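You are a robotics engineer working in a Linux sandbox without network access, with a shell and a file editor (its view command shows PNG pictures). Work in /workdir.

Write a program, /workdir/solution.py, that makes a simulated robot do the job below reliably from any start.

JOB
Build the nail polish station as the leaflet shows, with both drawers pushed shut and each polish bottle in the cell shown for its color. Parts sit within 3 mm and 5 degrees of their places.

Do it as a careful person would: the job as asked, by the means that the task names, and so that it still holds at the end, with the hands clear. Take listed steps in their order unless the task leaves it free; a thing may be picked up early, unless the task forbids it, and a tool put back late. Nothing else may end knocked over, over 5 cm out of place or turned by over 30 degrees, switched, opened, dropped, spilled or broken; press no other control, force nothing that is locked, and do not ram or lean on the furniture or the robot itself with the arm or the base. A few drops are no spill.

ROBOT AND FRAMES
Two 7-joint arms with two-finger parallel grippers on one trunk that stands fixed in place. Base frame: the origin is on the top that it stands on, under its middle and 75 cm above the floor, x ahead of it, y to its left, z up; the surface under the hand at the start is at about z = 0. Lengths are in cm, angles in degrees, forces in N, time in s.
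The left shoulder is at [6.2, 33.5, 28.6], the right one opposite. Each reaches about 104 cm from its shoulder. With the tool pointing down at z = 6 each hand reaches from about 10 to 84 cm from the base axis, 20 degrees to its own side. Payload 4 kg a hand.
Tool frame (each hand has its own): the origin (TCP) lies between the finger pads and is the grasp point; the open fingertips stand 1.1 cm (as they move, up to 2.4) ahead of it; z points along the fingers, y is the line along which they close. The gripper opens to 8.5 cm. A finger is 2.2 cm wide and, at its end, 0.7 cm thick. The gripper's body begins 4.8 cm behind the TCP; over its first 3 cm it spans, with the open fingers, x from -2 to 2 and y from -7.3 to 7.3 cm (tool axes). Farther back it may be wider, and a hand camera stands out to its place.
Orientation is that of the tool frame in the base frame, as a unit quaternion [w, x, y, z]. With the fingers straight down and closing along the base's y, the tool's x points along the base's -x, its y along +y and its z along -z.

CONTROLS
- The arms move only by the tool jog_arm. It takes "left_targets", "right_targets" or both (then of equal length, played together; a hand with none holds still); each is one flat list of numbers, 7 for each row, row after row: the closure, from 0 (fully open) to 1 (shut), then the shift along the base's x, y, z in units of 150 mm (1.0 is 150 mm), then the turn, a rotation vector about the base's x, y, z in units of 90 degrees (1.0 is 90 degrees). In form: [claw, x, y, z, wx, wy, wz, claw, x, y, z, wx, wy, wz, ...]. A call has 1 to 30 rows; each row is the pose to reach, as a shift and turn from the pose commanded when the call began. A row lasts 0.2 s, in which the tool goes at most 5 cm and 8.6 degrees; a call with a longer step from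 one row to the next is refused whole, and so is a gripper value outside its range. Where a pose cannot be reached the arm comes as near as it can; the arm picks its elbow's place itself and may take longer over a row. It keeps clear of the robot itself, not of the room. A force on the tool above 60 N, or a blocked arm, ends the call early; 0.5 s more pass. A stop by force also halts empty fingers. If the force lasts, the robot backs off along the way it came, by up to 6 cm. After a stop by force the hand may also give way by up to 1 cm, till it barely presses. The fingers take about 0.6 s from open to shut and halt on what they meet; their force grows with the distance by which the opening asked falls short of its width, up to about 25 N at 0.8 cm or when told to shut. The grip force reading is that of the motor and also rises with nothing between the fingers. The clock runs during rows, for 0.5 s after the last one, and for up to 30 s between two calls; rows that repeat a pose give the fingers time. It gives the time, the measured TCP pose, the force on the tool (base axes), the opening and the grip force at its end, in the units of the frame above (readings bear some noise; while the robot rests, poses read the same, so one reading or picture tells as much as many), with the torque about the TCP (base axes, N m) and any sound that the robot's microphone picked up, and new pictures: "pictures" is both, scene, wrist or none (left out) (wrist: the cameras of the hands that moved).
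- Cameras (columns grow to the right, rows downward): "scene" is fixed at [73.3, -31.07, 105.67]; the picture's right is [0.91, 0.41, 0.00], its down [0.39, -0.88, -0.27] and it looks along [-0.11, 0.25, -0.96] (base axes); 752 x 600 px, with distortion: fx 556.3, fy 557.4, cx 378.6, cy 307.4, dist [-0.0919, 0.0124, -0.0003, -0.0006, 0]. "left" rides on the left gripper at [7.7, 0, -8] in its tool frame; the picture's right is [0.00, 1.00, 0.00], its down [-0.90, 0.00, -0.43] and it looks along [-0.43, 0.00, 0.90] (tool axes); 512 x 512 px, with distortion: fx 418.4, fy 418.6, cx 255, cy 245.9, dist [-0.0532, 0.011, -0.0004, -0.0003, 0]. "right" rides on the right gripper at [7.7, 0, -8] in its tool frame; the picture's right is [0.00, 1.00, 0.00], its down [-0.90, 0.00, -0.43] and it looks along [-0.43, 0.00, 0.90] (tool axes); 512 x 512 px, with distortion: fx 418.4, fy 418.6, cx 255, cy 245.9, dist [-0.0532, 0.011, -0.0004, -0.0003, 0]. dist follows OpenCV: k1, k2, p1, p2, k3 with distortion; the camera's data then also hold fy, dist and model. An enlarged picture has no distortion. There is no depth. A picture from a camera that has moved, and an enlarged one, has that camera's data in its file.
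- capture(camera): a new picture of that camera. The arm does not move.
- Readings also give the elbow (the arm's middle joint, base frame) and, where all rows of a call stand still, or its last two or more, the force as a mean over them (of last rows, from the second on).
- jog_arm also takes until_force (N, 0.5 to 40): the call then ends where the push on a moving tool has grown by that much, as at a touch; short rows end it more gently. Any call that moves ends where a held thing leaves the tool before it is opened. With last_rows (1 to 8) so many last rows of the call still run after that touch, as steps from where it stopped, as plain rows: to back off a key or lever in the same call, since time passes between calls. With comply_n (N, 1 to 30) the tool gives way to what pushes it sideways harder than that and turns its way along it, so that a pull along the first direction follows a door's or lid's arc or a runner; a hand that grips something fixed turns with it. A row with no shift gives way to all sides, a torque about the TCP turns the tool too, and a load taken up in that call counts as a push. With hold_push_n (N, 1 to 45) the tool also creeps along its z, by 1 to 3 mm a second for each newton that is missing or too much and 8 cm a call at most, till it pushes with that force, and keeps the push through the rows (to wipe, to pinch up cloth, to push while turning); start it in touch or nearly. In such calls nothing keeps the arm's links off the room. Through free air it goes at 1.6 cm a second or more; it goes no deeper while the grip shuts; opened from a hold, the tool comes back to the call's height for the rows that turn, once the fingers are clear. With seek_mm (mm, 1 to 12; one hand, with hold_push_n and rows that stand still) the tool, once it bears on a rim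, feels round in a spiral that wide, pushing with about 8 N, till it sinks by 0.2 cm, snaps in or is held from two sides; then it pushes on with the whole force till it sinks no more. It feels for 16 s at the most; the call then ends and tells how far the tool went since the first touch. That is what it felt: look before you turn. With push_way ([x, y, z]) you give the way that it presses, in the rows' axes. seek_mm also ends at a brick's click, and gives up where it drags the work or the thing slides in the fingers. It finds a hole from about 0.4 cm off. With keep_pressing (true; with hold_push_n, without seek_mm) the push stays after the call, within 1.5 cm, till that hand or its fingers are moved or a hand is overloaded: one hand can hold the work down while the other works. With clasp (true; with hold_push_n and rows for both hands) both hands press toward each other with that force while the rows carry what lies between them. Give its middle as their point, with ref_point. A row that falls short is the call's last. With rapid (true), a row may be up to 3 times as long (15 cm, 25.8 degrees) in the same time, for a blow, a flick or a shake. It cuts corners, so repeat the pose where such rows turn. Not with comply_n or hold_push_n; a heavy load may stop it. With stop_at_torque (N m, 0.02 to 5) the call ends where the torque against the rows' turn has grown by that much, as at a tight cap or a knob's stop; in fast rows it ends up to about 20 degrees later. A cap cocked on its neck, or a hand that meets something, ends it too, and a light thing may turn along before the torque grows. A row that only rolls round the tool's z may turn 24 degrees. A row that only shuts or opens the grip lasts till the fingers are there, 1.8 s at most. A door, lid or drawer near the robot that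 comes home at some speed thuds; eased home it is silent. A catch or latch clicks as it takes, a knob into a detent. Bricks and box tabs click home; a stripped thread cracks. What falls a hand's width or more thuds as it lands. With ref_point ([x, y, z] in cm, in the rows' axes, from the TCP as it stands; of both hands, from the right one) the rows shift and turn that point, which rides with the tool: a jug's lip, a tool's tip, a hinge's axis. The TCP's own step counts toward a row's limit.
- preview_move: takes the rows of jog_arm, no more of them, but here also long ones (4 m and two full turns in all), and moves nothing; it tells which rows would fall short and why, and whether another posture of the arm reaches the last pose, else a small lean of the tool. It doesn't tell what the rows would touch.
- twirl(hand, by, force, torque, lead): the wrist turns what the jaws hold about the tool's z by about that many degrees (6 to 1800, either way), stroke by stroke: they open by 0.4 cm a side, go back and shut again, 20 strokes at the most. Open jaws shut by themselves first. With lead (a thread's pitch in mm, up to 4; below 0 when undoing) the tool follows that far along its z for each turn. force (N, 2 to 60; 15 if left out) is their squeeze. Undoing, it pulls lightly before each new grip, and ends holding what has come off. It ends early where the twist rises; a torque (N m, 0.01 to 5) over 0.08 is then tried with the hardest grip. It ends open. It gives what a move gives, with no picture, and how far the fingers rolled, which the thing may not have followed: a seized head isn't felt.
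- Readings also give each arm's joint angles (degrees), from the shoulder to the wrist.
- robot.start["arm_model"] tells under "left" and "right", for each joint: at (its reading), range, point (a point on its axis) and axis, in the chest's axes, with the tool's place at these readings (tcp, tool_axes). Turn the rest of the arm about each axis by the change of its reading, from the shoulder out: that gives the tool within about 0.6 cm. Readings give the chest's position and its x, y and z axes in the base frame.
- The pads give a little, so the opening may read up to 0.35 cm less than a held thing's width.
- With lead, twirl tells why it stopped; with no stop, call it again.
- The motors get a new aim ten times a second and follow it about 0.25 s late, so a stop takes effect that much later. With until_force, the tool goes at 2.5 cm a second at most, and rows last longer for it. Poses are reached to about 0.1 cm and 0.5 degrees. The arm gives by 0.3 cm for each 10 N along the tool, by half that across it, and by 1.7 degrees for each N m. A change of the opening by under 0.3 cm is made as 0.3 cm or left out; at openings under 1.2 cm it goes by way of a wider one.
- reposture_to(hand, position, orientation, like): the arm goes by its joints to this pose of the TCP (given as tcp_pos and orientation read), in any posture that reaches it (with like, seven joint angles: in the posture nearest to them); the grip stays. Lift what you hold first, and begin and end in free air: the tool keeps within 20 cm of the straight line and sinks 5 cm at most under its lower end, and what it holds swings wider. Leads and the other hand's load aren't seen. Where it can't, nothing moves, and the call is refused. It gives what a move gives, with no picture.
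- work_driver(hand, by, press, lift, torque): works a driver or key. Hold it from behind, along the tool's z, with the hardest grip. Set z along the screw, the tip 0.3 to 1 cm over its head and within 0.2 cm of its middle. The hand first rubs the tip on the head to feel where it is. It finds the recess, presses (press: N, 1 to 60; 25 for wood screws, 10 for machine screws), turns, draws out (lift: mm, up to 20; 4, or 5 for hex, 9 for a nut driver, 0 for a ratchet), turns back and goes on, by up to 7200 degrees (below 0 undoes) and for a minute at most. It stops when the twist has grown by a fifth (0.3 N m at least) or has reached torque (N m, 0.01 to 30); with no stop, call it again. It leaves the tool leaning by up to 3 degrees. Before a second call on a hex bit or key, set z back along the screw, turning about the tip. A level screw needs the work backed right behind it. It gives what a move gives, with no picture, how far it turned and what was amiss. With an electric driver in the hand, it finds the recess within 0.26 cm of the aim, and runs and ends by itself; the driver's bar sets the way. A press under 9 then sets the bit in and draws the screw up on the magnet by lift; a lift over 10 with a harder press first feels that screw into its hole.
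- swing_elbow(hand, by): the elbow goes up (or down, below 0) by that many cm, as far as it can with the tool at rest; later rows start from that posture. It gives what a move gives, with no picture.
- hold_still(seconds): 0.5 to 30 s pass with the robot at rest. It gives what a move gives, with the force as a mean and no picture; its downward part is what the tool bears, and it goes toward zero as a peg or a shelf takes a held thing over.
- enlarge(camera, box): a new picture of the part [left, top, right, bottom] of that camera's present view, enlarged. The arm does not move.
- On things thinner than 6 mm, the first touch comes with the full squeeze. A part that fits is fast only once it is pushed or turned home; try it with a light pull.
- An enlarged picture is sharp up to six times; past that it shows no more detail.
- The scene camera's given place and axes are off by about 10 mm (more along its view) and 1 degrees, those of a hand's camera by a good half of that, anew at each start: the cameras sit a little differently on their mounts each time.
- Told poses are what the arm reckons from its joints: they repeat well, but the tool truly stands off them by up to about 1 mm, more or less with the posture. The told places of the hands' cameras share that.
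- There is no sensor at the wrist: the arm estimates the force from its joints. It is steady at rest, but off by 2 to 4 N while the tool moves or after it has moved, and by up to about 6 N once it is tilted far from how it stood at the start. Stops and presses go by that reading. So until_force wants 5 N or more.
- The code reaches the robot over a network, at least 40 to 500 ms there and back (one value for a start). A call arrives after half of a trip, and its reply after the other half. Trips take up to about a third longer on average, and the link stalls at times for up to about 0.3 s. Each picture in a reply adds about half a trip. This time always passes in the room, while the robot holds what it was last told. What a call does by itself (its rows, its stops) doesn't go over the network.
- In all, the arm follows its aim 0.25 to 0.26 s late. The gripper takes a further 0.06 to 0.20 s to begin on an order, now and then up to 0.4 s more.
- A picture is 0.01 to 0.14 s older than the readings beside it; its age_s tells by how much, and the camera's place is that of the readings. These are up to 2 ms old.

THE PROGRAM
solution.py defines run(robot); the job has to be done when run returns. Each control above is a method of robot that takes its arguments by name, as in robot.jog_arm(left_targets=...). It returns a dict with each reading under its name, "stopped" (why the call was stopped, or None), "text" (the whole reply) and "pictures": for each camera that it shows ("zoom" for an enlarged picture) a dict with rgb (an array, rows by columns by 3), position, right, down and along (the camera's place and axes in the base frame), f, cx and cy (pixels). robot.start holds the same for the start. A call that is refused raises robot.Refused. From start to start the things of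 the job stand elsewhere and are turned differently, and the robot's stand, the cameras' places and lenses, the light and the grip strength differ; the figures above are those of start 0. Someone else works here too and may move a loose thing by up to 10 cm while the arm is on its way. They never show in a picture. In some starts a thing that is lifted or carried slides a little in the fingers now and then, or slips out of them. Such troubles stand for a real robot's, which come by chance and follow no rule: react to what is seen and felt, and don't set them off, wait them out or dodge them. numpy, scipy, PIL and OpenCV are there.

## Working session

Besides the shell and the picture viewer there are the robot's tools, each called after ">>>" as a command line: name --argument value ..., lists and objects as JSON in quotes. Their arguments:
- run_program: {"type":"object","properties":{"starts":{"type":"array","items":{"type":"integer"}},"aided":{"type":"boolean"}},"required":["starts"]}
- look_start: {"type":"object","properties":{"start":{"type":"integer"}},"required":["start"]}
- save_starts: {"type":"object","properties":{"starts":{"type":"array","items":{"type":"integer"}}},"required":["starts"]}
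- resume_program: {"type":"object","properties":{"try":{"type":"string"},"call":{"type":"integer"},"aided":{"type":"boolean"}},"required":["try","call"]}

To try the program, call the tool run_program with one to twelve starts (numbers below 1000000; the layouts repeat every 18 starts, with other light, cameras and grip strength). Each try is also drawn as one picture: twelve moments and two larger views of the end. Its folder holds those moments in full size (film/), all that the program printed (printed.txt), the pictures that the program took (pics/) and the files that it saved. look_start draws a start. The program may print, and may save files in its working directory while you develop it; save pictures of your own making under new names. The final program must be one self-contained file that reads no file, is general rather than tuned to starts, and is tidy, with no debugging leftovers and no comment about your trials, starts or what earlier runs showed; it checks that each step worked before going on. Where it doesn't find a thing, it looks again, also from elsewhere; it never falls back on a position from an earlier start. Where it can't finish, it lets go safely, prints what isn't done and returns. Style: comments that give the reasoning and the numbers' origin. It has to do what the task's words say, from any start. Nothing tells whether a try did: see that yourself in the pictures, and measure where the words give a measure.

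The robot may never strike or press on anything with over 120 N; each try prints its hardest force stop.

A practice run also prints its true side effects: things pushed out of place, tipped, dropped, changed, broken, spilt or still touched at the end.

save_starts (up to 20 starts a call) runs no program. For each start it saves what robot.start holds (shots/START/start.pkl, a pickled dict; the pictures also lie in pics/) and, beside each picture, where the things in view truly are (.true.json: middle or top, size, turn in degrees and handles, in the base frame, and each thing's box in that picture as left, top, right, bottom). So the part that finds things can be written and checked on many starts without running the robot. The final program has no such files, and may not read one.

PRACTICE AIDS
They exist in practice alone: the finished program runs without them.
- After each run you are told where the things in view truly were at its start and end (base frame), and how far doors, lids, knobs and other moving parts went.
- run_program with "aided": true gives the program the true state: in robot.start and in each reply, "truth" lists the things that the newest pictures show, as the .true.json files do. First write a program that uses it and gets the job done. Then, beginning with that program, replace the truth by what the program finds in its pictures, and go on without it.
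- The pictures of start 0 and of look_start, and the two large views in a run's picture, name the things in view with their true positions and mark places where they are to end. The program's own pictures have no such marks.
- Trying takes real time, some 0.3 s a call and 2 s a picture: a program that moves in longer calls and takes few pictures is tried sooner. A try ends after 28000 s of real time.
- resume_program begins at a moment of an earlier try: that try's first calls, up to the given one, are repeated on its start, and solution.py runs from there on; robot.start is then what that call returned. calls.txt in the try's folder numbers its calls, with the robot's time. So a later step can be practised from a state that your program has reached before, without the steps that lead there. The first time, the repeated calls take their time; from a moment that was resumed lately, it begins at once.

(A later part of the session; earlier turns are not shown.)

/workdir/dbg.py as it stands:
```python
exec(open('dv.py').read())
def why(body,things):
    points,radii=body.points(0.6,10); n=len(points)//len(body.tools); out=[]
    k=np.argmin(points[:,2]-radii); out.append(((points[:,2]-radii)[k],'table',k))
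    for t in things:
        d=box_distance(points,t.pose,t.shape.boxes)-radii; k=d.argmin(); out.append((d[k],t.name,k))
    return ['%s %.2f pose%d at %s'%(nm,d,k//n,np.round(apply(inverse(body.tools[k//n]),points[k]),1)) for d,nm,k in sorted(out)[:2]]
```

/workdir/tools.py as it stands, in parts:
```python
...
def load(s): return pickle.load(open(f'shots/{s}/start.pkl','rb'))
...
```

```bash
cd /workdir && cat src/b_shapes.py && cat dv.py t29.py | head -120
```

```text
# --------------------------------------------------------------------------
# The kit's shapes, measured in close pictures. A part's x runs along its length,
# y to its back and z up, from the middle of its underside.
# --------------------------------------------------------------------------

class Shape:
    """Solid boxes (to hide things and to keep clear of) and the straight edges that show."""

    def __init__(self, boxes, spacing=0.25):
        self.boxes = np.array(boxes, float).reshape(-1, 3, 2).transpose(0, 2, 1)   # low, high corner
        self.screens = self.boxes
        self.spacing = spacing
        self.points, self.along, self.outward = (np.zeros((0, 3)) for _ in range(3))
        self.polarity = np.zeros(0)
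        self.names = []  # DEV

    @property
    def size(self):
        return np.ptp(self.boxes.reshape(-1, 3), axis=0)

    @property
    def middle(self):
        return self.boxes[:, 0].min(axis=0) + self.size / 2

    def edge(self, start, end, outward, polarity=0, trim=0.08):
        """polarity 1: the picture is darker on the edge's outward side; 0.5: mostly so; 0: either way."""
        start, end = np.array(start, float), np.array(end, float)
        length = np.linalg.norm(end - start)
        count = max(3, int(length / self.spacing))
        share = np.linspace(trim, length - trim, count)[:, None] / length
        self.points = np.r_[self.points, start + share * (end - start)]
        self.along = np.r_[self.along, np.tile(unit(end - start), (count, 1))]
        self.outward = np.r_[self.outward, np.tile(outward, (count, 1))]
        self.polarity = np.r_[self.polarity, np.full(count, polarity)]
        self.names += [(tuple(start.round(3).tolist()), tuple(end.round(3).tolist()))] * count  # DEV

    def rim(self, xs, ys, z, hole=False, polarity=0, trim=0.1):
        """A level rectangle: the outline of a face, or of a hole in one."""
        for side in (0, 1):
            sign = (2 * side - 1) * (-1 if hole else 1)
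            self.edge((xs[0], ys[side], z), (xs[1], ys[side], z), (0, sign, 0), polarity, trim)
            self.edge((xs[side], ys[0], z), (xs[side], ys[1], z), (sign, 0, 0), polarity, trim)

    def uprights(self, xs, ys, zs):
        for (i, x), (j, y) in itertools.product(enumerate(xs), enumerate(ys)):
            self.edge((x, y, zs[0]), (x, y, zs[1]), (2 * i - 1, 2 * j - 1, 0))

    def groove(self, mouth, inward):
        """The outline of a divider's groove, 0.5 wide and 0.3 deep, in the top of a wall."""
        mouth, inward = np.array(mouth), np.array(inward)
        across = 0.25 * np.cross(UP, inward)
        self.edge(mouth + 0.3 * inward - across, mouth + 0.3 * inward + across, -inward, 1)
        for side in (-across, across):
            self.edge(mouth + side, mouth + side + 0.3 * inward, -unit(side), 1)

    def outline(self, view, to_camera):
        """The points that the shape itself doesn't hide, their normals in the picture, polarity."""
        eye = inverse(to_camera)[:3, 3]
        keep = ~hidden(self.points, eye, np.eye(4), self.screens, -0.01)
        points = self.points[keep]

        def image_of(vectors):
            return (view.pixels(apply(to_camera, points + 0.01 * vectors[keep]))
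                    - view.pixels(apply(to_camera, points)))

        tangent = unit(image_of(self.along))
        normals = np.stack([-tangent[:, 1], tangent[:, 0]], axis=1)
        normals *= np.where(np.sum(normals * image_of(self.outward), axis=1) < 0, -1, 1)[:, None]
        return points, normals, self.polarity[keep]


def around(middle, width):
    return middle - width / 2, middle + width / 2


BASE_TOP = 1.8
SHORT_SLOTS = [(x, 0.15) for x in (-8.8, 0.0, 8.8)]
LONG_SLOT_Y = 5.56


def base_shape():
    shape = Shape([[around(0, 20), around(0, 13.7), (0, BASE_TOP)]])
    shape.rim(around(0, 20), around(0, 13.7), BASE_TOP, polarity=0.5, trim=0.8)   # round corners
    # Where its side is lit like its top, only the shadow under its rounded foot shows.
    shape.rim(around(0, 20), around(0, 13.7), 0.27, polarity=1, trim=0.8)
    for x, y in SHORT_SLOTS:
        shape.rim(around(x, 0.7), around(y, 9.0), BASE_TOP, hole=True, polarity=1)
    shape.rim(around(0, 17.1), around(LONG_SLOT_Y, 0.7), BASE_TOP, hole=True, polarity=1)
    return shape


TRAY_TOP = 4.0
WELL_FLOOR = 1.0
WELL_X, WELL_Y = (-8.3, 8.3), (-5.0, 3.0)
GROOVES_X = (-4.25, 0.0, 4.25)
GROOVE_Y = -1.0
MIRROR_SLOT_Y = 4.6


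def tray_shape():
    xs, ys, zs = around(0, 19.4), around(0, 11.7), (0, TRAY_TOP)
    shape = Shape([[xs, ys, (0, WELL_FLOOR)], [xs, (ys[0], WELL_Y[0]), zs], [xs, (WELL_Y[1], ys[1]), zs],
                   [(xs[0], WELL_X[0]), ys, zs], [(WELL_X[1], xs[1]), ys, zs]])
    shape.rim(xs, ys, TRAY_TOP, trim=0.5)
    shape.rim(xs, ys, 0.0, trim=0.5)
    shape.rim(WELL_X, WELL_Y, TRAY_TOP, hole=True, polarity=1)
    shape.rim(around(0, 12.1), around(MIRROR_SLOT_Y, 0.55), TRAY_TOP, hole=True, polarity=1)
    for side in (0, 1):
        shape.groove((WELL_X[side], GROOVE_Y, TRAY_TOP), (2 * side - 1, 0, 0))
        for x in GROOVES_X:
            shape.groove((x, WELL_Y[side], TRAY_TOP), (0, 2 * side - 1, 0))
    return shape


def drawer_shape():
    xs, ys, zs, wall = around(0, 8.0), around(0, 10.0), (0, 3.8), 0.4
    inner_x, inner_y = around(0, 8.0 - 2 * wall), around(0, 10.0 - 2 * wall)
    shape = Shape([[xs, ys, (0, wall)], [xs, (ys[0], inner_y[0]), zs], [xs, (inner_y[1], ys[1]), zs],
                   [(xs[0], inner_x[0]), ys, zs], [(inner_x[1], xs[1]), ys, zs],
                   [around(0, 1.4), (-6.4, -5.0), around(1.9, 1.4)]])
    shape.rim(xs, ys, zs[1], polarity=1, trim=0.2)
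    shape.rim(inner_x, inner_y, zs[1], hole=True, polarity=1)
    shape.rim(xs, ys, 0.12, trim=0.2)       # rounded off, so the shadow begins a little way up
    ring = np.array([(np.cos(angle), 0, np.sin(angle)) for angle in np.radians(np.arange(0, 361, 45))])
    for a, b in zip(ring, ring[1:]):
        shape.edge((0, -6.35, 1.9) + 0.76 * a, (0, -6.35, 1.9) + 0.76 * b, unit(a + b))
    shape.screens = shape.boxes[:-1]        # the knob's box would hide the knob's own rim
    return shape


def plate_shape(length, thickness, height, notches=(), notched_top=True):
    """A flat part on edge. Notches are 0.45 wide and go half way through its height."""
    xs, ys = around(0, length), around(0, thickness)
    shape = Shape([[xs, ys, (0, height)]])
    notched, whole = (height, 0.0) if notched_top else (0.0, height)
    shape.rim(xs, ys, whole)
    shape.uprights(xs, ys, (0, height))
    ends = [xs[0], *itertools.chain(*(around(x, 0.45) for x in notches)), xs[1]]
    for piece in zip(ends[::2], ends[1::2]):
        shape.rim(piece, ys, notched)
    for x in notches:
        shape.uprights(around(x, 0.45), ys, sorted((height / 2, notched)))
    return shape


SHORT_PANEL = plate_shape(8.9, 0.6, 5.4)
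LONG_PANEL = plate_shape(17.0, 0.6, 5.4)
LONG_DIVIDER = plate_shape(17.1, 0.4, 3.0, GROOVES_X)
SHORT_DIVIDER = plate_shape(8.5, 0.4, 3.0, (0.0,), notched_top=False)
MIRROR = plate_shape(12.0, 0.5, 11.0)
PLATES = (SHORT_PANEL, LONG_PANEL, LONG_DIVIDER, SHORT_DIVIDER, MIRROR)


def slab_shape(length, width, height):
    shape = Shape([[around(0, length), around(0, width), (0, height)]], spacing=0.5)
    shape.rim(around(0, length), around(0, width), height, polarity=-1, trim=0.8)
    return shape


RACK = slab_shape(25.0, 31.0, 1.2)
MAT = slab_shape(25.0, 33.0, 0.8)

# The rack holds each flat part in a slot of its own: name, shape, pose in the rack.
RACKED = ([('short panel', SHORT_PANEL, shift(x, -2.8, 0.4) @ turn('z', 90)) for x in (6, -2, -10)]
          + [('long panel', LONG_PANEL, shift(0, 5.5, 0.4)), ('long divider', LONG_DIVIDER, shift(0, 9.5, 0.4))]
          + [('short divider', SHORT_DIVIDER, shift(x, -2.8, 0.4) @ turn('z', 90)) for x in (10, 2, -6)]
          + [('mirror', MIRROR, shift(0, 13.5, 0.4))])


def leaflet_shape():
    """A sheet of 42.3 x 29 that leans back at 56 degrees, with the room behind it for its stand."""
    foot, head = np.array([0, 0, 1.0]), np.array([0, 16.2, 25.0])
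    shape = Shape([[around(0, 42.3), (head[1] * k / 12, 18), (0, 3 + 2 * k)] for k in range(12)], spacing=0.7)
    half = np.array([21.15, 0, 0])
    shape.edge(foot - half, foot + half, (0, -1, 0), 1)
    shape.edge(head - half, head + half, (0, 1, 0), 1)
    for side in (-half, half):
        shape.edge(foot + side, head + side, unit(side), 1)
    shape.screens = shape.boxes[:0]     # the boxes enclose the sheet, yet don't hide it
    return shape


LEAFLET = leaflet_shape()
BASKET = Shape([[around(0, 28), around(0, 35), (0, 12)]])     # with 3 cm to spare all round


class BottleShape(Shape):
    """A body of revolution. Its outline is that of two convex pieces: the flask and the cap."""

    PROFILES = ([(1.55, 0.0), (1.7, 0.2), (1.7, 3.2), (0.8, 4.05)], [(0.78, 4.05), (0.65, 7.2)])

    def __init__(self):
        super().__init__([[around(0, 3.4), around(0, 2.0), (0, 3.5)], [around(0, 2.0), around(0, 3.4), (0, 3.5)],
                          [around(0, 2.8), around(0, 2.8), (0, 3.5)], [around(0, 1.5), around(0, 1.5), (0, 7.2)]])
        angles = np.radians(np.arange(0, 360, 10))
        self.pieces = [np.array([(r * np.cos(a), r * np.sin(a), z) for r, z in profile for a in angles])
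                       for profile in self.PROFILES]

    def hulls(self, view, to_camera):
        """For each piece, the corners of its outline in the bottle's frame and in the picture."""
        found = []
        for piece in self.pieces:
            pixels = view.pixels(apply(to_camera, piece)).astype(np.float32)
            order = cv2.convexHull(pixels, returnPoints=False).ravel()
            found.append((piece[order], pixels[order]))
        return found

    def outline(self, view, to_camera):
        hulls = self.hulls(view, to_camera)
        points, normals = [], []
        for (corners, pixels), (_, other) in zip(hulls, hulls[::-1]):
            for i in range(len(corners)):
                count = int(np.linalg.norm(corners[i] - corners[i - 1]) / self.spacing) + 1
                dx, dy = unit(pixels[i] - pixels[i - 1])
                for share in (np.arange(count) + 0.5) / count:
                    pixel = pixels[i - 1] + share * (pixels[i] - pixels[i - 1])
                    if cv2.pointPolygonTest(other, (float(pixel[0]), float(pixel[1])), False) < 0:
                        points.append(corners[i - 1] + share * (corners[i] - corners[i - 1]))
                        normals.append((dy, -dx))
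        return np.reshape(points, (-1, 3)), np.reshape(normals, (-1, 2)), np.zeros(len(points))


BASE, TRAY, DRAWER, BOTTLE = base_shape(), tray_shape(), drawer_shape(), BottleShape()


# offline: sources + devtail in one namespace
import glob, sys
for _f in sorted(glob.glob('/workdir/src/[a-z]_*.py'))+['/workdir/devtail.py']: exec(compile(open(_f).read(),_f,'exec'))
def TRACE(*a,**k): pass
import json
from PIL import Image
def pic(run,name,mount=None,cast=1.0):
    d=json.load(open(f'runs/{run}/pics/{name}.json')); d['rgb']=np.array(Image.open(f'runs/{run}/pics/{name}.png'))[...,:3]
    return View(d,mount or Estimate(np.eye(4),(1,1,2,1,1,1)),cast)
exec(open('t20.py').read().split("if __name__")[0])
def picno(run):
    """call number -> picture name"""
    fs=sorted([f[:-4] for f in os.listdir(f'runs/{run}/pics') if f.endswith('png')],key=lambda f:int(f.split('_')[0]))[3:]
    calls=[int(l.split()[0]) for l in open(f'runs/{run}/calls.txt') if l.split()[3] in ('capture','enlarge')]
    return dict(zip(calls,fs))
if __name__=='__main__':
  for run in sorted(d for d in os.listdir('runs') if d[:3] in ('032','034')):
    T=[l.split() for l in open(f'runs/{run}/trace.txt') if len(l.split())>4 and l[0].isdigit()]
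    ck=[l for l in T if l[3:]==['CK','the','tray']]
    if not ck: continue
    job,_=undump(f'runs/{run}/ck_{ck[0][1][1:]}.pkl'); P=picno(run); out=[]
    for l in T:
        if l[3] in ('home','verify') and l[4]=='tray':
            name=P[int(l[1][1:])-1]; h=job.hands['right' in name]
            v=pic(run,name,h.mount); v.blockers.append((v.told@inverse(CAMERA),finger_boxes(2.9 if l[3]=='home' else 4.5)))
            t=Thing('t',TRAY,job.tray.pose,(.5,.5,.5,.5,.5,1)); sh=track([v],t,NUDGES,[])
            out.append('%s %.2f(%s) tz%.2f'%(l[3][0],t.pose[2,3]-5.8,l[6],(v.told@inverse(CAMERA))[2,3]) if '33' in run else '%s %.2f(%s)'%(l[3][0],t.pose[2,3]-5.8,l[6]))
    print(run,*out)
```

```bash
cd /workdir && cat src/a_geom.py src/c_vision.py
```

```text
import collections
import functools
import itertools

import cv2
import numpy as np
from scipy.optimize import least_squares
from scipy.spatial.distance import cdist
from scipy.spatial.transform import Rotation

# --------------------------------------------------------------------------
# Poses. All are 4 x 4 matrices; lengths are in cm and angles in degrees.
# --------------------------------------------------------------------------

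UP = np.array([0.0, 0.0, 1.0])


def shift(x=0.0, y=0.0, z=0.0):
    pose = np.eye(4)
    pose[:3, 3] = x, y, z
    return pose


def turn(axis, degrees):
    """A turn about the axis 'x', 'y' or 'z'."""
    i = 'xyz'.index(axis)
    j, k = (i + 1) % 3, (i + 2) % 3
    pose = np.eye(4)
    pose[j, j] = pose[k, k] = np.cos(np.radians(degrees))
    pose[k, j] = np.sin(np.radians(degrees))
    pose[j, k] = -pose[k, j]
    return pose


def make_pose(position, axes):
    pose = shift(*position)
    pose[:3, :3] = Rotation.from_matrix(axes).as_matrix()   # squares up rounded axes
    return pose


def inverse(pose):
    back = np.eye(4)
    back[:3, :3] = pose[:3, :3].T
    back[:3, 3] = -pose[:3, :3].T @ pose[:3, 3]
    return back


def apply(pose, points):
    return np.asarray(points, float) @ pose[:3, :3].T + pose[:3, 3]


def from_vector(six):
    """The pose for a shift and a rotation vector in degrees."""
    pose = shift(*six[:3])
    pose[:3, :3] = Rotation.from_rotvec(six[3:], degrees=True).as_matrix()
    return pose


def to_vector(pose):
    return np.r_[pose[:3, 3], Rotation.from_matrix(pose[:3, :3]).as_rotvec(degrees=True)]


def step_between(start, end):
    """The shift and the turn from one pose to another, in the base's axes."""
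    spin = Rotation.from_matrix(end[:3, :3] @ start[:3, :3].T).as_rotvec(degrees=True)
    return np.r_[end[:3, 3] - start[:3, 3], spin]


def stepped(pose, six):
    """The pose after a shift and a turn about its own origin, in the base's axes."""
    moved = from_vector(six)
    moved[:3, :3] = moved[:3, :3] @ pose[:3, :3]
    moved[:3, 3] += pose[:3, 3]
    return moved


def raised(pose, by):
    return shift(0, 0, by) @ pose


def backed(tool, by):
    """The tool's pose drawn back along its fingers."""
    return tool @ shift(0, 0, -by)


def levelled(pose, height):
    return shift(*pose[:2, 3], height) @ turn('z', yaw_of(pose))


def between(start, end, spacing):
    """Poses along the straight way from one pose to another, both included."""
    six = step_between(start, end)
    count = int(max(np.linalg.norm(six[:3]), np.linalg.norm(six[3:]) / 4) / spacing) + 2
    return np.array([stepped(start, share * six) for share in np.linspace(0, 1, count)])


def apart(a, b):
    """Distance and angle between two poses."""
    six = step_between(a, b)
    return np.linalg.norm(six[:3]), np.linalg.norm(six[3:])


def yaw_of(pose):
    return np.degrees(np.arctan2(pose[1, 0], pose[0, 0]))


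def lean_of(pose):
    """How far the pose's z axis is from upright."""
    return np.degrees(np.arccos(np.clip(pose[2, 2], -1.0, 1.0)))


def box_about(middle, half, count=2):
    """The corners of a cube, or a finer grid of points in it."""
    return np.add(middle, list(itertools.product(np.linspace(-half, half, count), repeat=3)))


NOWHERE = shift(0, 0, -1000)    # the pose of a thing that hasn't been found


def TRACE(*a): pass  # DEV
def FUMBLE(*a): pass  # DEV
def unit(vectors):
    vectors = np.asarray(vectors, float)
    return vectors / np.maximum(np.linalg.norm(vectors, axis=-1, keepdims=True), 1e-9)


# --------------------------------------------------------------------------
# Pictures, and fitting the shapes' edges to them.
# --------------------------------------------------------------------------

class Estimate:
    """A pose that a fit may change: its value, and the belief (mean, spread) it starts from."""

    def __init__(self, pose, spread):
        self.believe(pose, spread)

    def believe(self, pose, spread):
        """spread: standard deviations along and about the pose's own axes."""
        self.pose = pose.copy()
        self.prior = pose.copy()
        self.spread = np.array(spread, float)


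class Thing(Estimate):
    """Something on the table. Once it sits in a holder, the two move as one."""

    def __init__(self, name, shape, pose, spread=(1, 1, 0.1, 0.3, 0.3, 3)):
        self.name, self.shape = name, shape
        self.holder, self.riders = None, []
        self.last = pose        # where it was when it got lost
        super().__init__(pose, spread)

    @property
    def pose(self):
        return self.holder.pose @ self.seat if self.holder else self.seat

    @pose.setter
    def pose(self, pose):
        if self.holder:
            self.holder.pose = pose @ inverse(self.seat)
        else:
            self.seat = pose

    def sit_in(self, holder, seat=None):
        """Join a holder, or with None leave it; at the seat given, else without moving."""
        if seat is None:
            seat = inverse(holder.pose) @ self.pose if holder else self.pose
        if self.holder:
            self.holder.riders.remove(self)
        if holder:
            holder.riders.append(self)
        self.holder, self.seat = holder, seat

    def lose(self):
        self.sit_in(None)
        self.last, self.pose = self.pose, NOWHERE

    @property
    def lost(self):
        return np.array_equal(self.pose, NOWHERE)

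    @property
    def middle(self):
        return apply(self.pose, self.shape.middle)

    @property
    def radius(self):
        return np.linalg.norm(self.shape.size) / 2

    @property
    def corners(self):
        return apply(self.pose, list(itertools.product(*zip(self.shape.boxes[:, 0].min(axis=0),
                                                            self.shape.boxes[:, 1].max(axis=0)))))


class View:
    """One picture with its camera. The true camera is the told one times its mount error."""

    def __init__(self, picture, mount, cast=1.0):
        self.rgb = picture['rgb']
        self.smooth = cv2.GaussianBlur(self.rgb.astype(np.float32), (0, 0), 0.7)
        axes = np.stack([picture['right'], picture['down'], picture['along']], axis=1)
        self.told = make_pose(picture['position'], axes)
        self.mount, self.cast = mount, cast
        self.focal = np.array([picture['f'], picture.get('fy', picture['f'])])
        self.centre = np.array([picture['cx'], picture['cy']])
        self.dist = picture.get('dist', np.zeros(5))
        self.size = np.array(self.rgb.shape[1::-1])
        self.blockers = []      # (pose, boxes) of what may stand in the way, such as fingers

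    @property
    def pose(self):
        return self.told @ self.mount.pose

    def pixels(self, local):
        """Pixels of points given in the camera's frame (OpenCV's lens model)."""
        flat = local[..., :2] / np.maximum(local[..., 2:], 1e-3)
        flat = np.clip(flat, -1.5, 1.5)     # far outside the picture the model folds back
        x, y = flat[..., 0], flat[..., 1]
        k1, k2, p1, p2, _ = self.dist
        r2 = x * x + y * y
        radial = 1 + k1 * r2 + k2 * r2 * r2
        bent = np.stack([x * radial + 2 * p1 * x * y + p2 * (r2 + 2 * x * x),
                         y * radial + p1 * (r2 + 2 * y * y) + 2 * p2 * x * y], axis=-1)
        return bent * self.focal + self.centre

    def project(self, points):
        return self.pixels(apply(inverse(self.pose), points))

    def on_plane(self, pixel, height):
        """The point at that height which shows at the pixel."""
        ray = np.r_[(pixel - self.centre) / self.focal, 1.0]
        for _ in range(5):      # undoes the lens's distortion
            ray[:2] += (pixel - self.pixels(ray)) / self.focal
        ray = self.pose[:3, :3] @ ray
        return self.pose[:3, 3] + ray * (height - self.pose[2, 3]) / min(ray[2], -0.05)

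    def inside(self, pixels, margin=0.0):
        return np.all((pixels >= margin) & (pixels <= self.size - 1 - margin), axis=-1)

    def colours(self, pixels):
        """The picture's colours at an array of pixels, interpolated."""
        flat = pixels.reshape(-1, 2).astype(np.float32)
        if not len(flat):
            return np.zeros(pixels.shape[:-1] + (3,), np.float32)
        rows = np.resize(flat, (len(flat) // 1024 + 1, 1024, 2))    # remap limits a map's sides
        found = cv2.remap(self.smooth, rows, None, cv2.INTER_LINEAR, borderMode=cv2.BORDER_REPLICATE)
        return found.reshape(-1, 3)[:len(flat)].reshape(pixels.shape[:-1] + (3,))


def hidden(points, eye, pose, boxes, grow=0.0):
    """Which points have one of the boxes, placed by pose, between them and the eye."""
    if not len(boxes) or not len(points):
        return np.zeros(len(points), bool)
    back = inverse(pose)
    start = apply(back, points)[:, None]
    end = apply(back, eye)
    if (np.any(np.maximum(start.max(axis=(0, 1)), end) < boxes[:, 0].min(axis=0) - grow)
            or np.any(np.minimum(start.min(axis=(0, 1)), end) > boxes[:, 1].max(axis=0) + grow)):
        return np.zeros(len(points), bool)      # all lines of sight pass on one side
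    way = end - start
    way[np.abs(way) < 1e-9] = 1e-9
    a, b = (boxes[:, 0] - grow - start) / way, (boxes[:, 1] + grow - start) / way
    enter, leave = np.minimum(a, b).max(axis=2), np.maximum(a, b).min(axis=2)
    return np.any((leave > np.maximum(enter, 0)) & (enter < 1), axis=1)


def seen_edges(view, thing, others):
    """The visible edge points of the thing and its riders: own frame, pixels, normals there, polarity."""
    to_camera = inverse(view.pose) @ thing.pose
    own, normals, polarity = thing.shape.outline(view, to_camera)
    pixels = view.pixels(apply(to_camera, own))
    keep = view.inside(pixels, 4)
    points, eye = apply(thing.pose, own), view.pose[:3, 3]
    screens = [(other.pose, other.shape.boxes) for other in others if other is not thing] + view.blockers
    for pose, boxes in screens:
        # Grown by 1 mm: an edge right beside something else's is easily confused with it.
        keep[keep] = ~hidden(points[keep], eye, pose, boxes, 0.1)
    found = [(own[keep], pixels[keep], normals[keep], polarity[keep])]
    for rider in thing.riders:
        own, *rest = seen_edges(view, rider, others)
        found.append((apply(rider.seat, own), *rest))
    return [np.concatenate(column) for column in zip(*found)]


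def find_edges(view, pixels, normals, polarity, reach):
    """Offset along each normal to the best edge within reach pixels, and that edge's contrast."""
    steps = np.arange(-np.ceil(reach) - 2, np.ceil(reach) + 2.1, 0.5)
    across = np.stack([-normals[:, 1], normals[:, 0]], axis=1)
    line = pixels[:, None] + normals[:, None] * steps[:, None]
    profile = sum(view.colours(line + k * across[:, None]) for k in (-1.5, 0, 1.5)) / 3
    slope = profile[:, 2:] - profile[:, :-2]
    contrast = np.linalg.norm(slope, axis=2) / np.sqrt(3)
    # Where the model knows which side is darker, edges of the other sense are all but ruled out.
    contrast *= 1 - 0.85 * np.maximum(np.sign(slope.mean(axis=2)) * polarity[:, None], 0)
    left, mid, right = contrast[:, :-2], contrast[:, 1:-1], contrast[:, 2:]
    steps = steps[2:-2]
    # The root keeps a strong edge farther off from outbidding a clear one nearby.
    merit = np.sqrt(mid) * np.exp(-0.5 * (steps / (0.6 * reach)) ** 2) * ((mid >= left) & (mid > right))
    best = merit.argmax(axis=1)
    rows = np.arange(len(best))
    a, b, c = left[rows, best], mid[rows, best], right[rows, best]
    fine = np.clip(0.5 * (a - c) / np.minimum(a - 2 * b + c, -1e-6), -1, 1)
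    return steps[best] + 0.5 * fine, np.where(merit[rows, best] > 0, b, 0.0)


MIN_CONTRAST = 2.5      # grey levels per pixel; the cameras' grain stays under it once smoothed


def fit(pairs, free, others=(), reaches=(0.4, 0.25, 0.15, 0.08, 0.06)):
    """Move the free estimates (things, mounts) till the edges of the (view, thing) pairs match.

    Each round looks for edges within the next of the reaches (cm at the thing), then solves a
    robust least-squares problem that includes the estimates' priors.
    """
    column = {id(item): 6 * i for i, item in enumerate(free)}
    per_degree = np.r_[np.ones(3), np.full(3, np.pi / 180)]
    for reach in reaches:
        matches = []
        for view, thing in pairs:
            own, pixels, normals, polarity = seen_edges(view, thing, others)
            if len(own) < 3:
                continue
            depth = np.median(apply(inverse(view.pose) @ thing.pose, own)[:, 2])
            span = np.clip(reach * view.focal[0] / depth, 2.0, 40.0)
            offsets, contrast = find_edges(view, pixels, normals, polarity, span)
            trust = np.clip((contrast - MIN_CONTRAST) / (2 * MIN_CONTRAST), 0, 1)
            # Errors along one edge are alike, so points count for less than their number.
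            noise = np.hypot(1.0, 0.04 * view.focal[0] / depth)
            matches.append((view, thing, own, normals, pixels + normals * offsets[:, None],
                            trust / noise ** 2, max(0.3 * span, 0.6)))
        for _ in range(4):
            hessian, gradient = np.zeros((6 * len(free),) * 2), np.zeros(6 * len(free))
            for item in free:
                i = column[id(item)]
                hessian[i:i + 6, i:i + 6] = np.diag(item.spread ** -2)
                gradient[i:i + 6] = to_vector(inverse(item.pose) @ item.prior) / item.spread ** 2
            for view, thing, own, normals, targets, weight, scale in matches:
                to_camera = inverse(view.pose) @ thing.pose
                local = apply(to_camera, own)
                miss = np.sum((targets - view.pixels(local)) * normals, axis=1)
                # How the miss changes as a point moves in the camera's frame.
                pull = normals * view.focal / local[:, 2:]
                pull = np.c_[pull, -np.sum(pull * local[:, :2], axis=1) / local[:, 2]]
                jacobian = np.zeros((len(own), 6 * len(free)))
                if id(thing) in column:
                    turned = pull @ to_camera[:3, :3]
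                    i = column[id(thing)]
                    jacobian[:, i:i + 6] = np.c_[turned, np.cross(own, turned)] * per_degree
                if id(view.mount) in column:
                    i = column[id(view.mount)]
                    jacobian[:, i:i + 6] = -np.c_[pull, np.cross(local, pull)] * per_degree
                weighted = jacobian.T * (weight / (1 + (miss / scale) ** 2) ** 2)
                hessian += weighted @ jacobian
                gradient += weighted @ miss
            change = np.linalg.solve(hessian, gradient)
            for item in free:
                i = column[id(item)]
                item.pose = item.pose @ from_vector(change[i:i + 6])
    covariance = np.linalg.inv(hessian)
    for item in free:
        i = column[id(item)]
        item.doubt = np.sqrt(np.diag(covariance)[i:i + 6])


def moves(**ranges):
    """All combinations of small moves, given as x=(limit, step) and so on; rx, ry, rz are turns."""
    lines = [np.arange(-round(ranges[key][0] / ranges[key][1]), round(ranges[key][0] / ranges[key][1]) + 1)
             * ranges[key][1] if key in ranges else [0.0] for key in ('x', 'y', 'z', 'rx', 'ry', 'rz')]
    grid = np.array(list(itertools.product(*lines)))
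    poses = np.tile(np.eye(4), (len(grid), 1, 1))
    poses[:, :3, 3] = grid[:, :3]
    poses[:, :3, :3] = Rotation.from_rotvec(grid[:, 3:], degrees=True).as_matrix()
    return poses


def search(views, thing, tries, blur, others=()):
    """Put the thing at the best of its pose times each of the tries; blur is their spacing in cm.

    A fit only finds edges near where it starts, and thin parts have a wrong edge close by.
    """
    total = np.zeros(len(tries))
    for view in views:
        own, _, normals, polarity = seen_edges(view, thing, others)
        if len(own) < 3:
            continue
        some = slice(None, None, len(own) // 120 + 1)
        to_camera = inverse(view.pose) @ thing.pose
        span = normals[some] * max(1.0, 0.7 * blur * view.focal[0] / np.median(apply(to_camera, own)[:, 2]))
        for first in range(0, len(tries), 1000):    # in batches, to spare memory
            batch = to_camera @ tries[first:first + 1000]
            pixels = view.pixels(own[some] @ batch[:, :3, :3].transpose(0, 2, 1) + batch[:, None, :3, 3])
            step = view.colours(pixels + span) - view.colours(pixels - span)
            contrast = np.linalg.norm(step, axis=2) / np.sqrt(3)
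            wrong_way = np.maximum(np.sign(step.mean(axis=2)) * polarity[some], 0)
            total[first:first + 1000] += np.sum(contrast / (contrast + 12) * (1 - 1.3 * wrong_way) * view.inside(pixels), axis=1)
    # Of tries that do equally well, the smallest wins.
    size = np.linalg.norm(tries[:, :3, 3], axis=1) + 5 * np.linalg.norm(tries[:, :3, :3] - np.eye(3), axis=(1, 2))
    thing.pose = thing.pose @ tries[np.argmax(total - 0.03 * np.abs(total).max() * size / (size.max() + 1e-9))]


def support(view, thing, others=(), within=0.06):
    """The share of the thing's visible edge points that lie on an edge, and their number."""
    own, pixels, normals, polarity = seen_edges(view, thing, others)
    if len(own) < 3:
        return 0.0, 0
    depth = np.median(apply(inverse(view.pose) @ thing.pose, own)[:, 2])
    span = max(within * view.focal[0] / depth, 1.0)
    offsets, contrast = find_edges(view, pixels, normals, polarity, 2 * span)
    return float(np.mean((np.abs(offsets) < span) & (contrast > MIN_CONTRAST))), len(own)


def track(views, thing, searches, others, beside=()):
    """Fit a thing that may have moved: from where it was, then from the best of each (tries, blur).

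    The first view is the measure of the others, whose cameras may shift a little to agree with it.
    The things beside it have been fitted already, and are kept in step with those cameras.
    """
    pairs = list(itertools.product(views, (thing, *beside)))
    free = [thing, *beside] + [view.mount for view in views[1:]]
    starts, best = [item.pose for item in free], (-np.inf, 0.0, None)
    for rank, wider in enumerate([None, *searches]):
        if rank > 1 and best[1] > 0.8:      # a right fit has 85 % or more, a wrong one under 70
            break
        for item, pose in zip(free, starts):
            item.pose = pose
        if wider:
            search(views, thing, *wider, others)
        thing.believe(thing.pose, thing.spread)
        fit(pairs, free, others, (0.3, 0.2, 0.12, 0.08, 0.06))
        shares, counts = np.array([support(view, thing, others, 0.08) for view in views]).T
        score = counts @ (shares - 0.4 - 0.02 * rank)
        if score > best[0]:
            best = score, shares @ counts / max(counts.sum(), 1), [item.pose for item in free]
    for item, pose in zip(free, best[2]):
        item.pose = pose
    thing.believe(thing.pose, thing.spread)
    return best[1]


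def reconcile(views, thing, searches, others):
    """Fit a thing in each view by itself, and move the other views' cameras to agree with the first."""
    start, found = thing.pose, []
    for view in views:
        thing.pose = start
        track([view], thing, searches, others)
        found.append(thing.pose)
    thing.pose = found[0]
    for view, pose in zip(views[1:], found[1:]):
        view.mount.believe(inverse(view.told) @ found[0] @ inverse(pose) @ view.pose, view.mount.spread)
```

```bash
cd /workdir && ls shots | tr '\n' ' '; echo; ls runs | tr '\n' ' ' | fold -w 200; echo; ls shots/1 shots/1/pics 2>/dev/null; python3 -c "
import json
d=json.load(open('shots/1/pics/000_scene.true.json'))
print(type(d)); 
for t in (d if isinstance(d,list) else d.get('things',d)): print(str(t)[:200])
"; cat t20.py | head -40; cat devtail.py
```

```text
0 1 10 11 12 13 14 15 16 17 2 3 4 5 6 7 8 9 
002_start1 003_start0 004_start0 005_start0 006_start0 006_start1 006_start10 006_start11 006_start13 006_start15 006_start17 006_start4 006_start5 006_start6 007_start0 008_start0 009_start0 010_star
t0 010_start13 010_start4 011_start1 011_start2 011_start3 011_start5 011_start6 011_start7 011_start8 011_start9 012_start2 012_start9 013_start10 013_start11 013_start12 013_start14 013_start15 013_
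start16 013_start17 013_start3 013_start7 013_start9 014_start0 014_start3 015_start0 016_start0 017_start0 018_start0 019_start0 030_start13 030_start14 030_start16 030_start2 030_start3 030_start7 0
31_start13 031_start14 031_start16 031_start2 031_start3 031_start7 032_start18 032_start20 032_start21 032_start23 032_start24 032_start25 032_start28 032_start29 032_start30 032_start31 032_start32 
032_start33 033_start32 034_start19 034_start21 034_start22 034_start23 034_start26 034_start27 034_start29 034_start33 034_start34 034_start35 034_start39 034_start47 035_start22 035_start33 035_star
t35 035_start39 035_start51 035_start54 035_start55 035_start56 035_start60 035_start61 035_start64 035_start67 036_start57 036_start58 036_start59 036_start62 036_start63 036_start65 036_start66 036_
start68 036_start70 036_start71 036_start72 036_start73 037_start70 038_start68 039_start74 039_start75 039_start76 039_start78 039_start79 039_start81 039_start82 039_start83 039_start85 039_start86 
039_start87 039_start88 
shots/1:
pics
start.pkl

shots/1/pics:
000_left.json
000_left.png
000_left.true.json
000_right.json
000_right.png
000_right.true.json
000_scene.json
000_scene.png
000_scene.true.json
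<class 'dict'>
{'name': 'station base', 'centre': [48.9, -4.7, 0.9], 'size': [20.0, 13.7, 1.8], 'yaw': 70.0, 'tilt': 0, 'foot_top_z': [0.0, 1.8], 'box': [303, 191, 415, 315]}
{'name': 'short panel', 'centre': [81.2, -29.1, 3.1], 'size': [0.6, 8.9, 5.4], 'yaw': 135.0, 'tilt': 0, 'foot_top_z': [0.4, 5.8], 'box': [138, 267, 151, 319]}
{'name': 'short panel', 'centre': [75.5, -23.5, 3.1], 'size': [0.6, 8.9, 5.4], 'yaw': 135.0, 'tilt': 0, 'foot_top_z': [0.4, 5.8], 'box': [181, 264, 193, 316]}
{'name': 'short panel', 'centre': [69.9, -17.8, 3.1], 'size': [0.6, 8.9, 5.4], 'yaw': 135.0, 'tilt': 0, 'foot_top_z': [0.4, 5.8], 'box': [224, 261, 235, 313]}
{'name': 'long panel', 'centre': [68.2, -27.9, 3.1], 'size': [17.0, 0.6, 5.4], 'yaw': 135.0, 'tilt': 0, 'foot_top_z': [0.4, 5.8], 'box': [148, 238, 245, 254]}
{'name': 'bamboo tray', 'centre': [24.7, 8.1, 2.8], 'size': [19.4, 11.7, 4.0], 'yaw': 137.0, 'tilt': 0, 'foot_top_z': [0.8, 4.8], 'box': [460, 179, 551, 236]}
{'name': 'small drawer', 'centre': [38.4, 13.9, 2.7], 'size': [8.0, 11.4, 3.8], 'yaw': 137.0, 'tilt': 0, 'foot_top_z': [0.8, 4.6], 'box': [446, 238, 498, 304]}
{'name': 'small drawer', 'centre': [29.6, 22.1, 2.7], 'size': [8.0, 11.4, 3.8], 'yaw': 137.0, 'tilt': 0, 'foot_top_z': [0.8, 4.6], 'box': [508, 233, 562, 298]}
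{'name': 'long divider', 'centre': [65.4, -30.8, 1.9], 'size': [17.1, 0.4, 3.0], 'yaw': 135.0, 'tilt': 0, 'foot_top_z': [0.4, 3.4], 'box': [152, 221, 245, 233]}
{'name': 'short divider', 'centre': [78.3, -26.3, 1.9], 'size': [0.4, 8.5, 3.0], 'yaw': 135.0, 'tilt': 0, 'foot_top_z': [0.4, 3.4], 'box': [165, 269, 171, 317]}
{'name': 'short divider', 'centre': [72.7, -20.6, 1.9], 'size': [0.4, 8.5, 3.0], 'yaw': 135.0, 'tilt': 0, 'foot_top_z': [0.4, 3.4], 'box': [207, 267, 214, 313]}
{'name': 'short divider', 'centre': [67.0, -15.0, 1.9], 'size': [0.4, 8.5, 3.0], 'yaw': 135.0, 'tilt': 0, 'foot_top_z': [0.4, 3.4], 'box': [249, 264, 256, 311]}
{'name': 'polish bottle', 'centre': [78.6, -13.3, 4.8], 'size': [3.4, 3.4, 7.2], 'yaw': 135.0, 'tilt': 0, 'foot_top_z': [1.2, 8.4], 'box': [204, 330, 227, 349]}
{'name': 'polish bottle', 'centre': [36.4, 32.6, 4.4], 'size': [3.4, 3.4, 7.2], 'yaw': -125.0, 'tilt': 0, 'foot_top_z': [0.8, 8.0], 'box': [544, 321, 568, 341]}
{'name': 'polish bottle', 'centre': [46.2, 20.0, 4.4], 'size': [3.4, 3.4, 7.2], 'yaw': -32.0, 'tilt': 0, 'foot_top_z': [0.8, 8.0], 'box': [460, 316, 480, 336]}
{'name': 'polish bottle', 'centre': [81.4, -35.0, 3.6], 'size': [3.4, 3.4, 7.2], 'yaw': 139.0, 'tilt': 0, 'foot_top_z': [0.0, 7.2], 'box': [110, 265, 136, 286]}
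exec(open('dbg.py').read())
def diag(job,thing,ways,n=8):
    others=job.standing(thing); placing=job.placer(thing,ways,others); out=[]
    for least,hand,grip,runs in job.picks(thing):
        if not np.isfinite(least): continue
        for k in np.flatnonzero(np.isfinite(runs[2]))[:24]:
            b=Body(hand,runs[1][k],runs[0][k],grip.opening); out.append((b.from_things(others,1.0),hand,grip,k,b,runs))
    for room,hand,grip,k,b,runs in sorted(out,key=lambda e:-e[0])[:n]:
        print(hand.name,to_vector(grip.tool),k,'%.1f'%runs[2][k],why(b,others)[0],'place',np.round(placing(hand,grip,inverse(grip.tool),runs[1][k,-1])[0],1))
def ins_ways(part,anchor,seat,depth,clear): return anchor.pose@np.array([[raised(t,clear),raised(t,depth),t] for t in twins(part.shape,seat)])
if __name__=='__main__':
  for run,c in (('029_start10',331),('029_start12',328)):
    job,_=undump(f'runs/{run}/ck_{c}.pkl'); t=job.plates[4]; ways=ins_ways(t,job.tray,shift(0,GROOVE_Y,WELL_FLOOR),3,6.5)
    print(run); diag(job,t,ways,6)
    t0=time.time(); print('plan',job.plan(t,ways),'handover',job.plan_handover(t,ways),time.time()-t0)
# ---- development only ----
import pickle, time, os
np.set_printoptions(precision=2,suppress=True,linewidth=250,formatter={'float':lambda x:('%.2f'%x).rstrip('0').rstrip('.')})
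CALLS=[0]; LOG=[]
_call=Link.call
def _counted(self,name,**k):
    r=_call(self,name,**k); CALLS[0]+=1
    if r.get('stopped') and 'as much as was asked' not in r['stopped']:
        import traceback; TRACE('STOP',None,[],'/'.join(f.name for f in traceback.extract_stack()[-6:-1]),r['stopped'][:200])
    return r
Link.call=_counted
def _ls(self): return {k:(v if k!='readings' else {a:b for a,b in v.items() if a!='pictures'}) for k,v in self.__dict__.items() if k!='robot'}
Link.__getstate__=_ls
import io
class _P(pickle.Pickler):
    def reducer_override(self,o):
        if type(o).__name__ in globals() and globals()[type(o).__name__] is type(o) and type(o).__module__==Shape.__module__ and not isinstance(o,BaseException):
            st=o.__getstate__() if type(o) is Link else dict(o.__dict__)
            if type(o) is View: st.pop('smooth',None)
            if isinstance(o,Shape):
                for n,v in globals().items():
                    if v is o: return (eval,(n,))
            return (eval,('object.__new__(%s)'%type(o).__name__,),st)
        return NotImplemented
def dump(o,name):
    with open(name,'wb') as f: _P(f).dump(o)
class _U(pickle.Unpickler):
    def find_class(self,m,n):
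        if n=='eval': return lambda s: eval(s,globals())
        return super().find_class(m,n)
def undump(name):
    with open(name,'rb') as f: o=_U(f).load()
    if isinstance(o,tuple) and hasattr(o[0],'things'):
        if hasattr(o[0],'full_rack'):
            for t in o[0].things: t.seat=t.__dict__.pop('pose'); t.holder=None; t.riders=[]
            for t in getattr(o[0],'plates',[]): t.sit_in(o[0].rack)
            del o[0].full_rack
        o[0].trunk=o[0].things[:3]
        if not hasattr(o[0],'at_rest'): o[0].failed=[]; o[0].at_rest={h.name:Body(h,h.chain.solve(o[0].rest(h))[0]) for h in o[0].hands}
        for t in o[0].things: t.__dict__.setdefault('last',NOWHERE)
        for t in getattr(o[0],'drawers',[]):
            for s in DRAWER_SEATS:
                if t.holder and np.array_equal(t.seat,s): t.seat=s
        for h in o[0].hands:
            if not hasattr(h,'aimed'): h.aimed=h.told
            if not hasattr(h,'bent'): h.posture,h.bent=np.zeros(7),h.mount
        for v in getattr(o[0],'lenses',{}).values(): wake(v)
    return o
def wake(v):
    if not hasattr(v,'smooth'): v.smooth=cv2.GaussianBlur(v.rgb.astype(np.float32),(0,0),0.7)
    return v
def checkpoint(job,label=''):
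    dump((job,CALLS[0]),'ck_%d.pkl'%CALLS[0]); TRACE('CK',None,[],label)
def resume(robot,path):
    job,CALLS[0]=undump(path); job.link.robot=robot; job.link.readings.update(robot.start); return job
def overlay(view,things,others=(),scale=1):
    wake(view)
    im=cv2.resize(view.rgb,None,fx=scale,fy=scale,interpolation=cv2.INTER_CUBIC) if scale!=1 else view.rgb.copy()
    for t in things:
        own,px,n,pol=seen_edges(view,t,others)
        if len(own)<1: continue
        off,c=find_edges(view,px,n,pol,3)
        for p,o,cc in zip(px,off,c):
            col=(0,255,0) if abs(o)<1.5 and cc>MIN_CONTRAST else (255,0,0)
            cv2.circle(im,tuple(np.round(((p+.5)*scale-.5)*16).astype(int).tolist()),12,col,-1,cv2.LINE_AA,4)
    return im
def strip(ims,name,n=4):
    h=max(i.shape[0] for i in ims); w=max(i.shape[1] for i in ims); n=min(n,len(ims))
    o=np.zeros(((len(ims)+n-1)//n*h,n*w,3),np.uint8)
    for k,i in enumerate(ims): o[k//n*h:k//n*h+i.shape[0],k%n*w:k%n*w+i.shape[1]]=i
    cv2.imwrite(name,o[...,::-1])
def true_pose(t):
    return shift(t['centre'][0],t['centre'][1],t['foot_top_z'][0])@turn('z',t['yaw'])
NT=[0]; QUIET=set()
def TRACE(tag,thing,views,*vals,things=None):
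    NT[0]+=1; os.makedirs('tr',exist_ok=True)
    with open('trace.txt','a') as f: print(NT[0],'c%d'%CALLS[0],'t%d'%(JOB[0].link.readings['time_s'] if JOB else 0),tag,thing.name if thing else '',*[np.round(v,2) if not isinstance(v,(str,type(None),bool,np.bool_)) else v for v in vals],file=f)
    if views and JOB: strip([overlay(v,things or [thing],JOB[0].things) for v in views],'tr/%03d_%s.jpg'%(NT[0],tag),3)
JOB=[]
FULL_RACK=None
def against_truth(job,tr):
    names={'station base':[job.base],'bamboo tray':[job.tray],'small drawer':job.drawers,'polish bottle':list(job.bottles.values()),'long panel':job.plates[3:4]}
    out=[]
    for t in tr:
        if t['name'] in names:
            m=min(names[t['name']],key=lambda x:np.linalg.norm(x.middle-t['centre']))
            d=m.middle-t['centre']; e='%s %.1f'%(m.name[:3],np.linalg.norm(d))
            if t['name']!='polish bottle': e+='/%.0f'%((yaw_of(m.pose)-t['yaw']+180)%360-180)
            if abs(lean_of(m.pose)-t['tilt'])>2.5: e+=' tilt %.0f/%.0f'%(lean_of(m.pose),t['tilt'])
            out.append(e)
    return ', '.join(out)
FUMBLES=set()
def FUMBLE(job,hand):
    t=hand.held
    if t.name in FUMBLES and not getattr(t,'fumbled',0):
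        t.fumbled=1; hand.set_gap(hand.grip.width+0.6); raise Trouble('(dropped)')
_run=run
def go_on(job):
    t0=time.time(); job.build(); job.finish(); u=job.undone(); print('FAILED '+u[0][0] if u else 'DONE','real',round(time.time()-t0),'cpu',round(time.process_time()))
```

View /workdir/v/a.jpg

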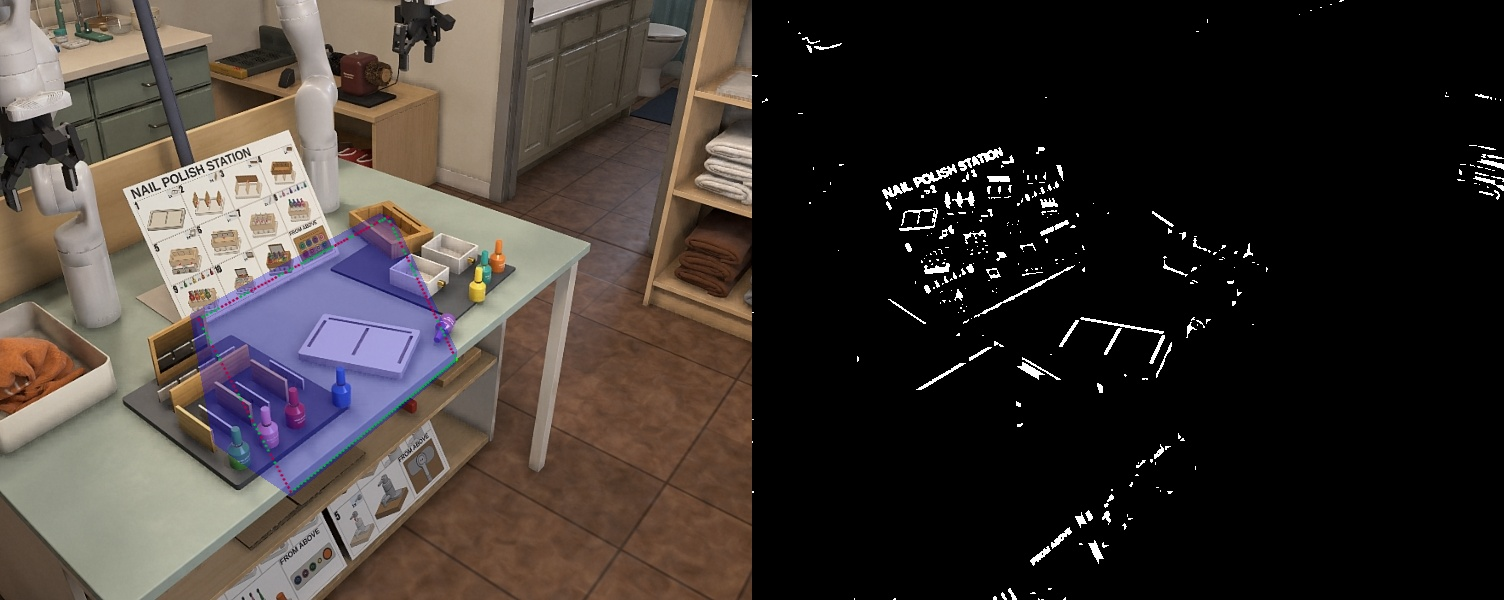

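```bash
cd /workdir && cat > t35.py <<'E'
exec(open('t29.py').read().split("if __name__=='__main__':\n  for run")[0])
seen={}
for run in sorted(os.listdir('runs')):
    if run[:3]<'030' or run[:3] in ('033','037','038'): continue
    s=int(run.split('start')[1])
    if s in seen: continue
    d=json.load(open(f'runs/{run}/pics/000_scene.json'))
    seen[s]=(run,np.round(d['position']),np.round(d['along'],2),round(d['f']))
for s in sorted(seen,key=lambda s:(s%18,s)): print(s%18,s,*seen[s][1:])
E
python3 t35.py
```

```text
0 18 [83 -29 105] [-0.22 0.25 -0.94] 627
0 54 [89 -22 104] [-0.28 0.2 -0.94] 612
0 72 [90 15 141] [-0.24 -0.11 -0.96] 743
1 19 [73 30 142] [-0.15 -0.21 -0.97] 743
1 55 [77 17 109] [-0.21 -0.09 -0.97] 578
1 73 [70 11 110] [-0.11 -0.02 -0.99] 552
2 2 [89 13 109] [-0.29 -0.06 -0.96] 579
2 20 [81 12 112] [-0.18 -0.05 -0.98] 599
2 56 [89 16 107] [-0.28 -0.11 -0.95] 610
2 74 [60 32 111] [-0.04 -0.25 -0.97] 554
3 3 [83 16 107] [-0.24 -0.06 -0.97] 542
3 21 [63 23 109] [-0.03 -0.13 -0.99] 512
3 39 [80 5 108] [-0.2 0.04 -0.98] 519
3 57 [84 20 142] [-0.21 -0.09 -0.98] 743
3 75 [79 29 105] [-0.23 -0.26 -0.94] 607
4 22 [57 102 104] [-0.04 -0.74 -0.67] 743
4 58 [80 19 112] [-0.22 -0.18 -0.96] 623
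4 76 [86 21 109] [-0.29 -0.22 -0.93] 590
5 23 [87 -24 109] [-0.28 0.16 -0.95] 582
5 59 [92 -9 110] [-0.35 0.01 -0.94] 622
6 24 [90 23 143] [-0.27 -0.05 -0.96] 743
6 60 [68 41 144] [-0.1 -0.21 -0.97] 732
6 78 [82 12 110] [-0.26 0.04 -0.97] 533
7 7 [71 8 111] [-0.11 -0.02 -0.99] 543
7 25 [88 36 139] [-0.25 -0.26 -0.93] 743
7 61 [86 12 107] [-0.26 -0.06 -0.96] 561
7 79 [60 28 109] [0.01 -0.22 -0.98] 530
8 26 [77 -21 115] [-0.16 0.18 -0.97] 577
8 62 [85 -25 112] [-0.25 0.21 -0.95] 584
9 27 [70 19 110] [-0.18 -0.17 -0.97] 565
9 63 [82 31 142] [-0.2 -0.2 -0.96] 743
9 81 [74 35 105] [-0.2 -0.35 -0.92] 576
10 28 [81 25 103] [-0.25 -0.22 -0.94] 656
10 64 [84 3 105] [-0.23 0.03 -0.97] 521
10 82 [60 79 72] [-0.06 -0.78 -0.62] 555
11 29 [63 20 108] [-0.12 -0.11 -0.99] 624
11 47 [80 24 103] [-0.27 -0.13 -0.95] 607
11 65 [121 -27 63] [-0.74 0.28 -0.61] 581
11 83 [72 15 106] [-0.17 -0.02 -0.99] 562
12 30 [86 23 142] [-0.24 -0.18 -0.95] 743
12 66 [93 27 140] [-0.26 -0.19 -0.95] 743
13 13 [78 12 112] [-0.17 -0.11 -0.98] 559
13 31 [75 -18 113] [-0.13 0.12 -0.98] 594
13 67 [119 76 101] [-0.48 -0.56 -0.68] 743
13 85 [88 -10 147] [-0.22 0.03 -0.97] 743
14 14 [88 1 148] [-0.23 -0.04 -0.97] 743
14 32 [76 -10 114] [-0.18 0.04 -0.98] 608
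14 68 [73 5 115] [-0.15 -0.05 -0.99] 603
14 86 [130 -89 84] [-0.55 0.63 -0.55] 743
15 33 [79 43 140] [-0.15 -0.29 -0.94] 743
15 51 [55 43 105] [0.02 -0.36 -0.93] 534
15 87 [57 26 110] [0.06 -0.18 -0.98] 520
16 16 [65 17 113] [-0.08 -0.15 -0.99] 533
16 34 [87 24 144] [-0.21 -0.16 -0.96] 743
16 70 [84 4 111] [-0.24 0.01 -0.97] 565
16 88 [84 2 111] [-0.25 0.04 -0.97] 573
17 35 [87 -9 105] [-0.31 0.04 -0.95] 625
17 71 [81 -6 107] [-0.24 0.02 -0.97] 636
```

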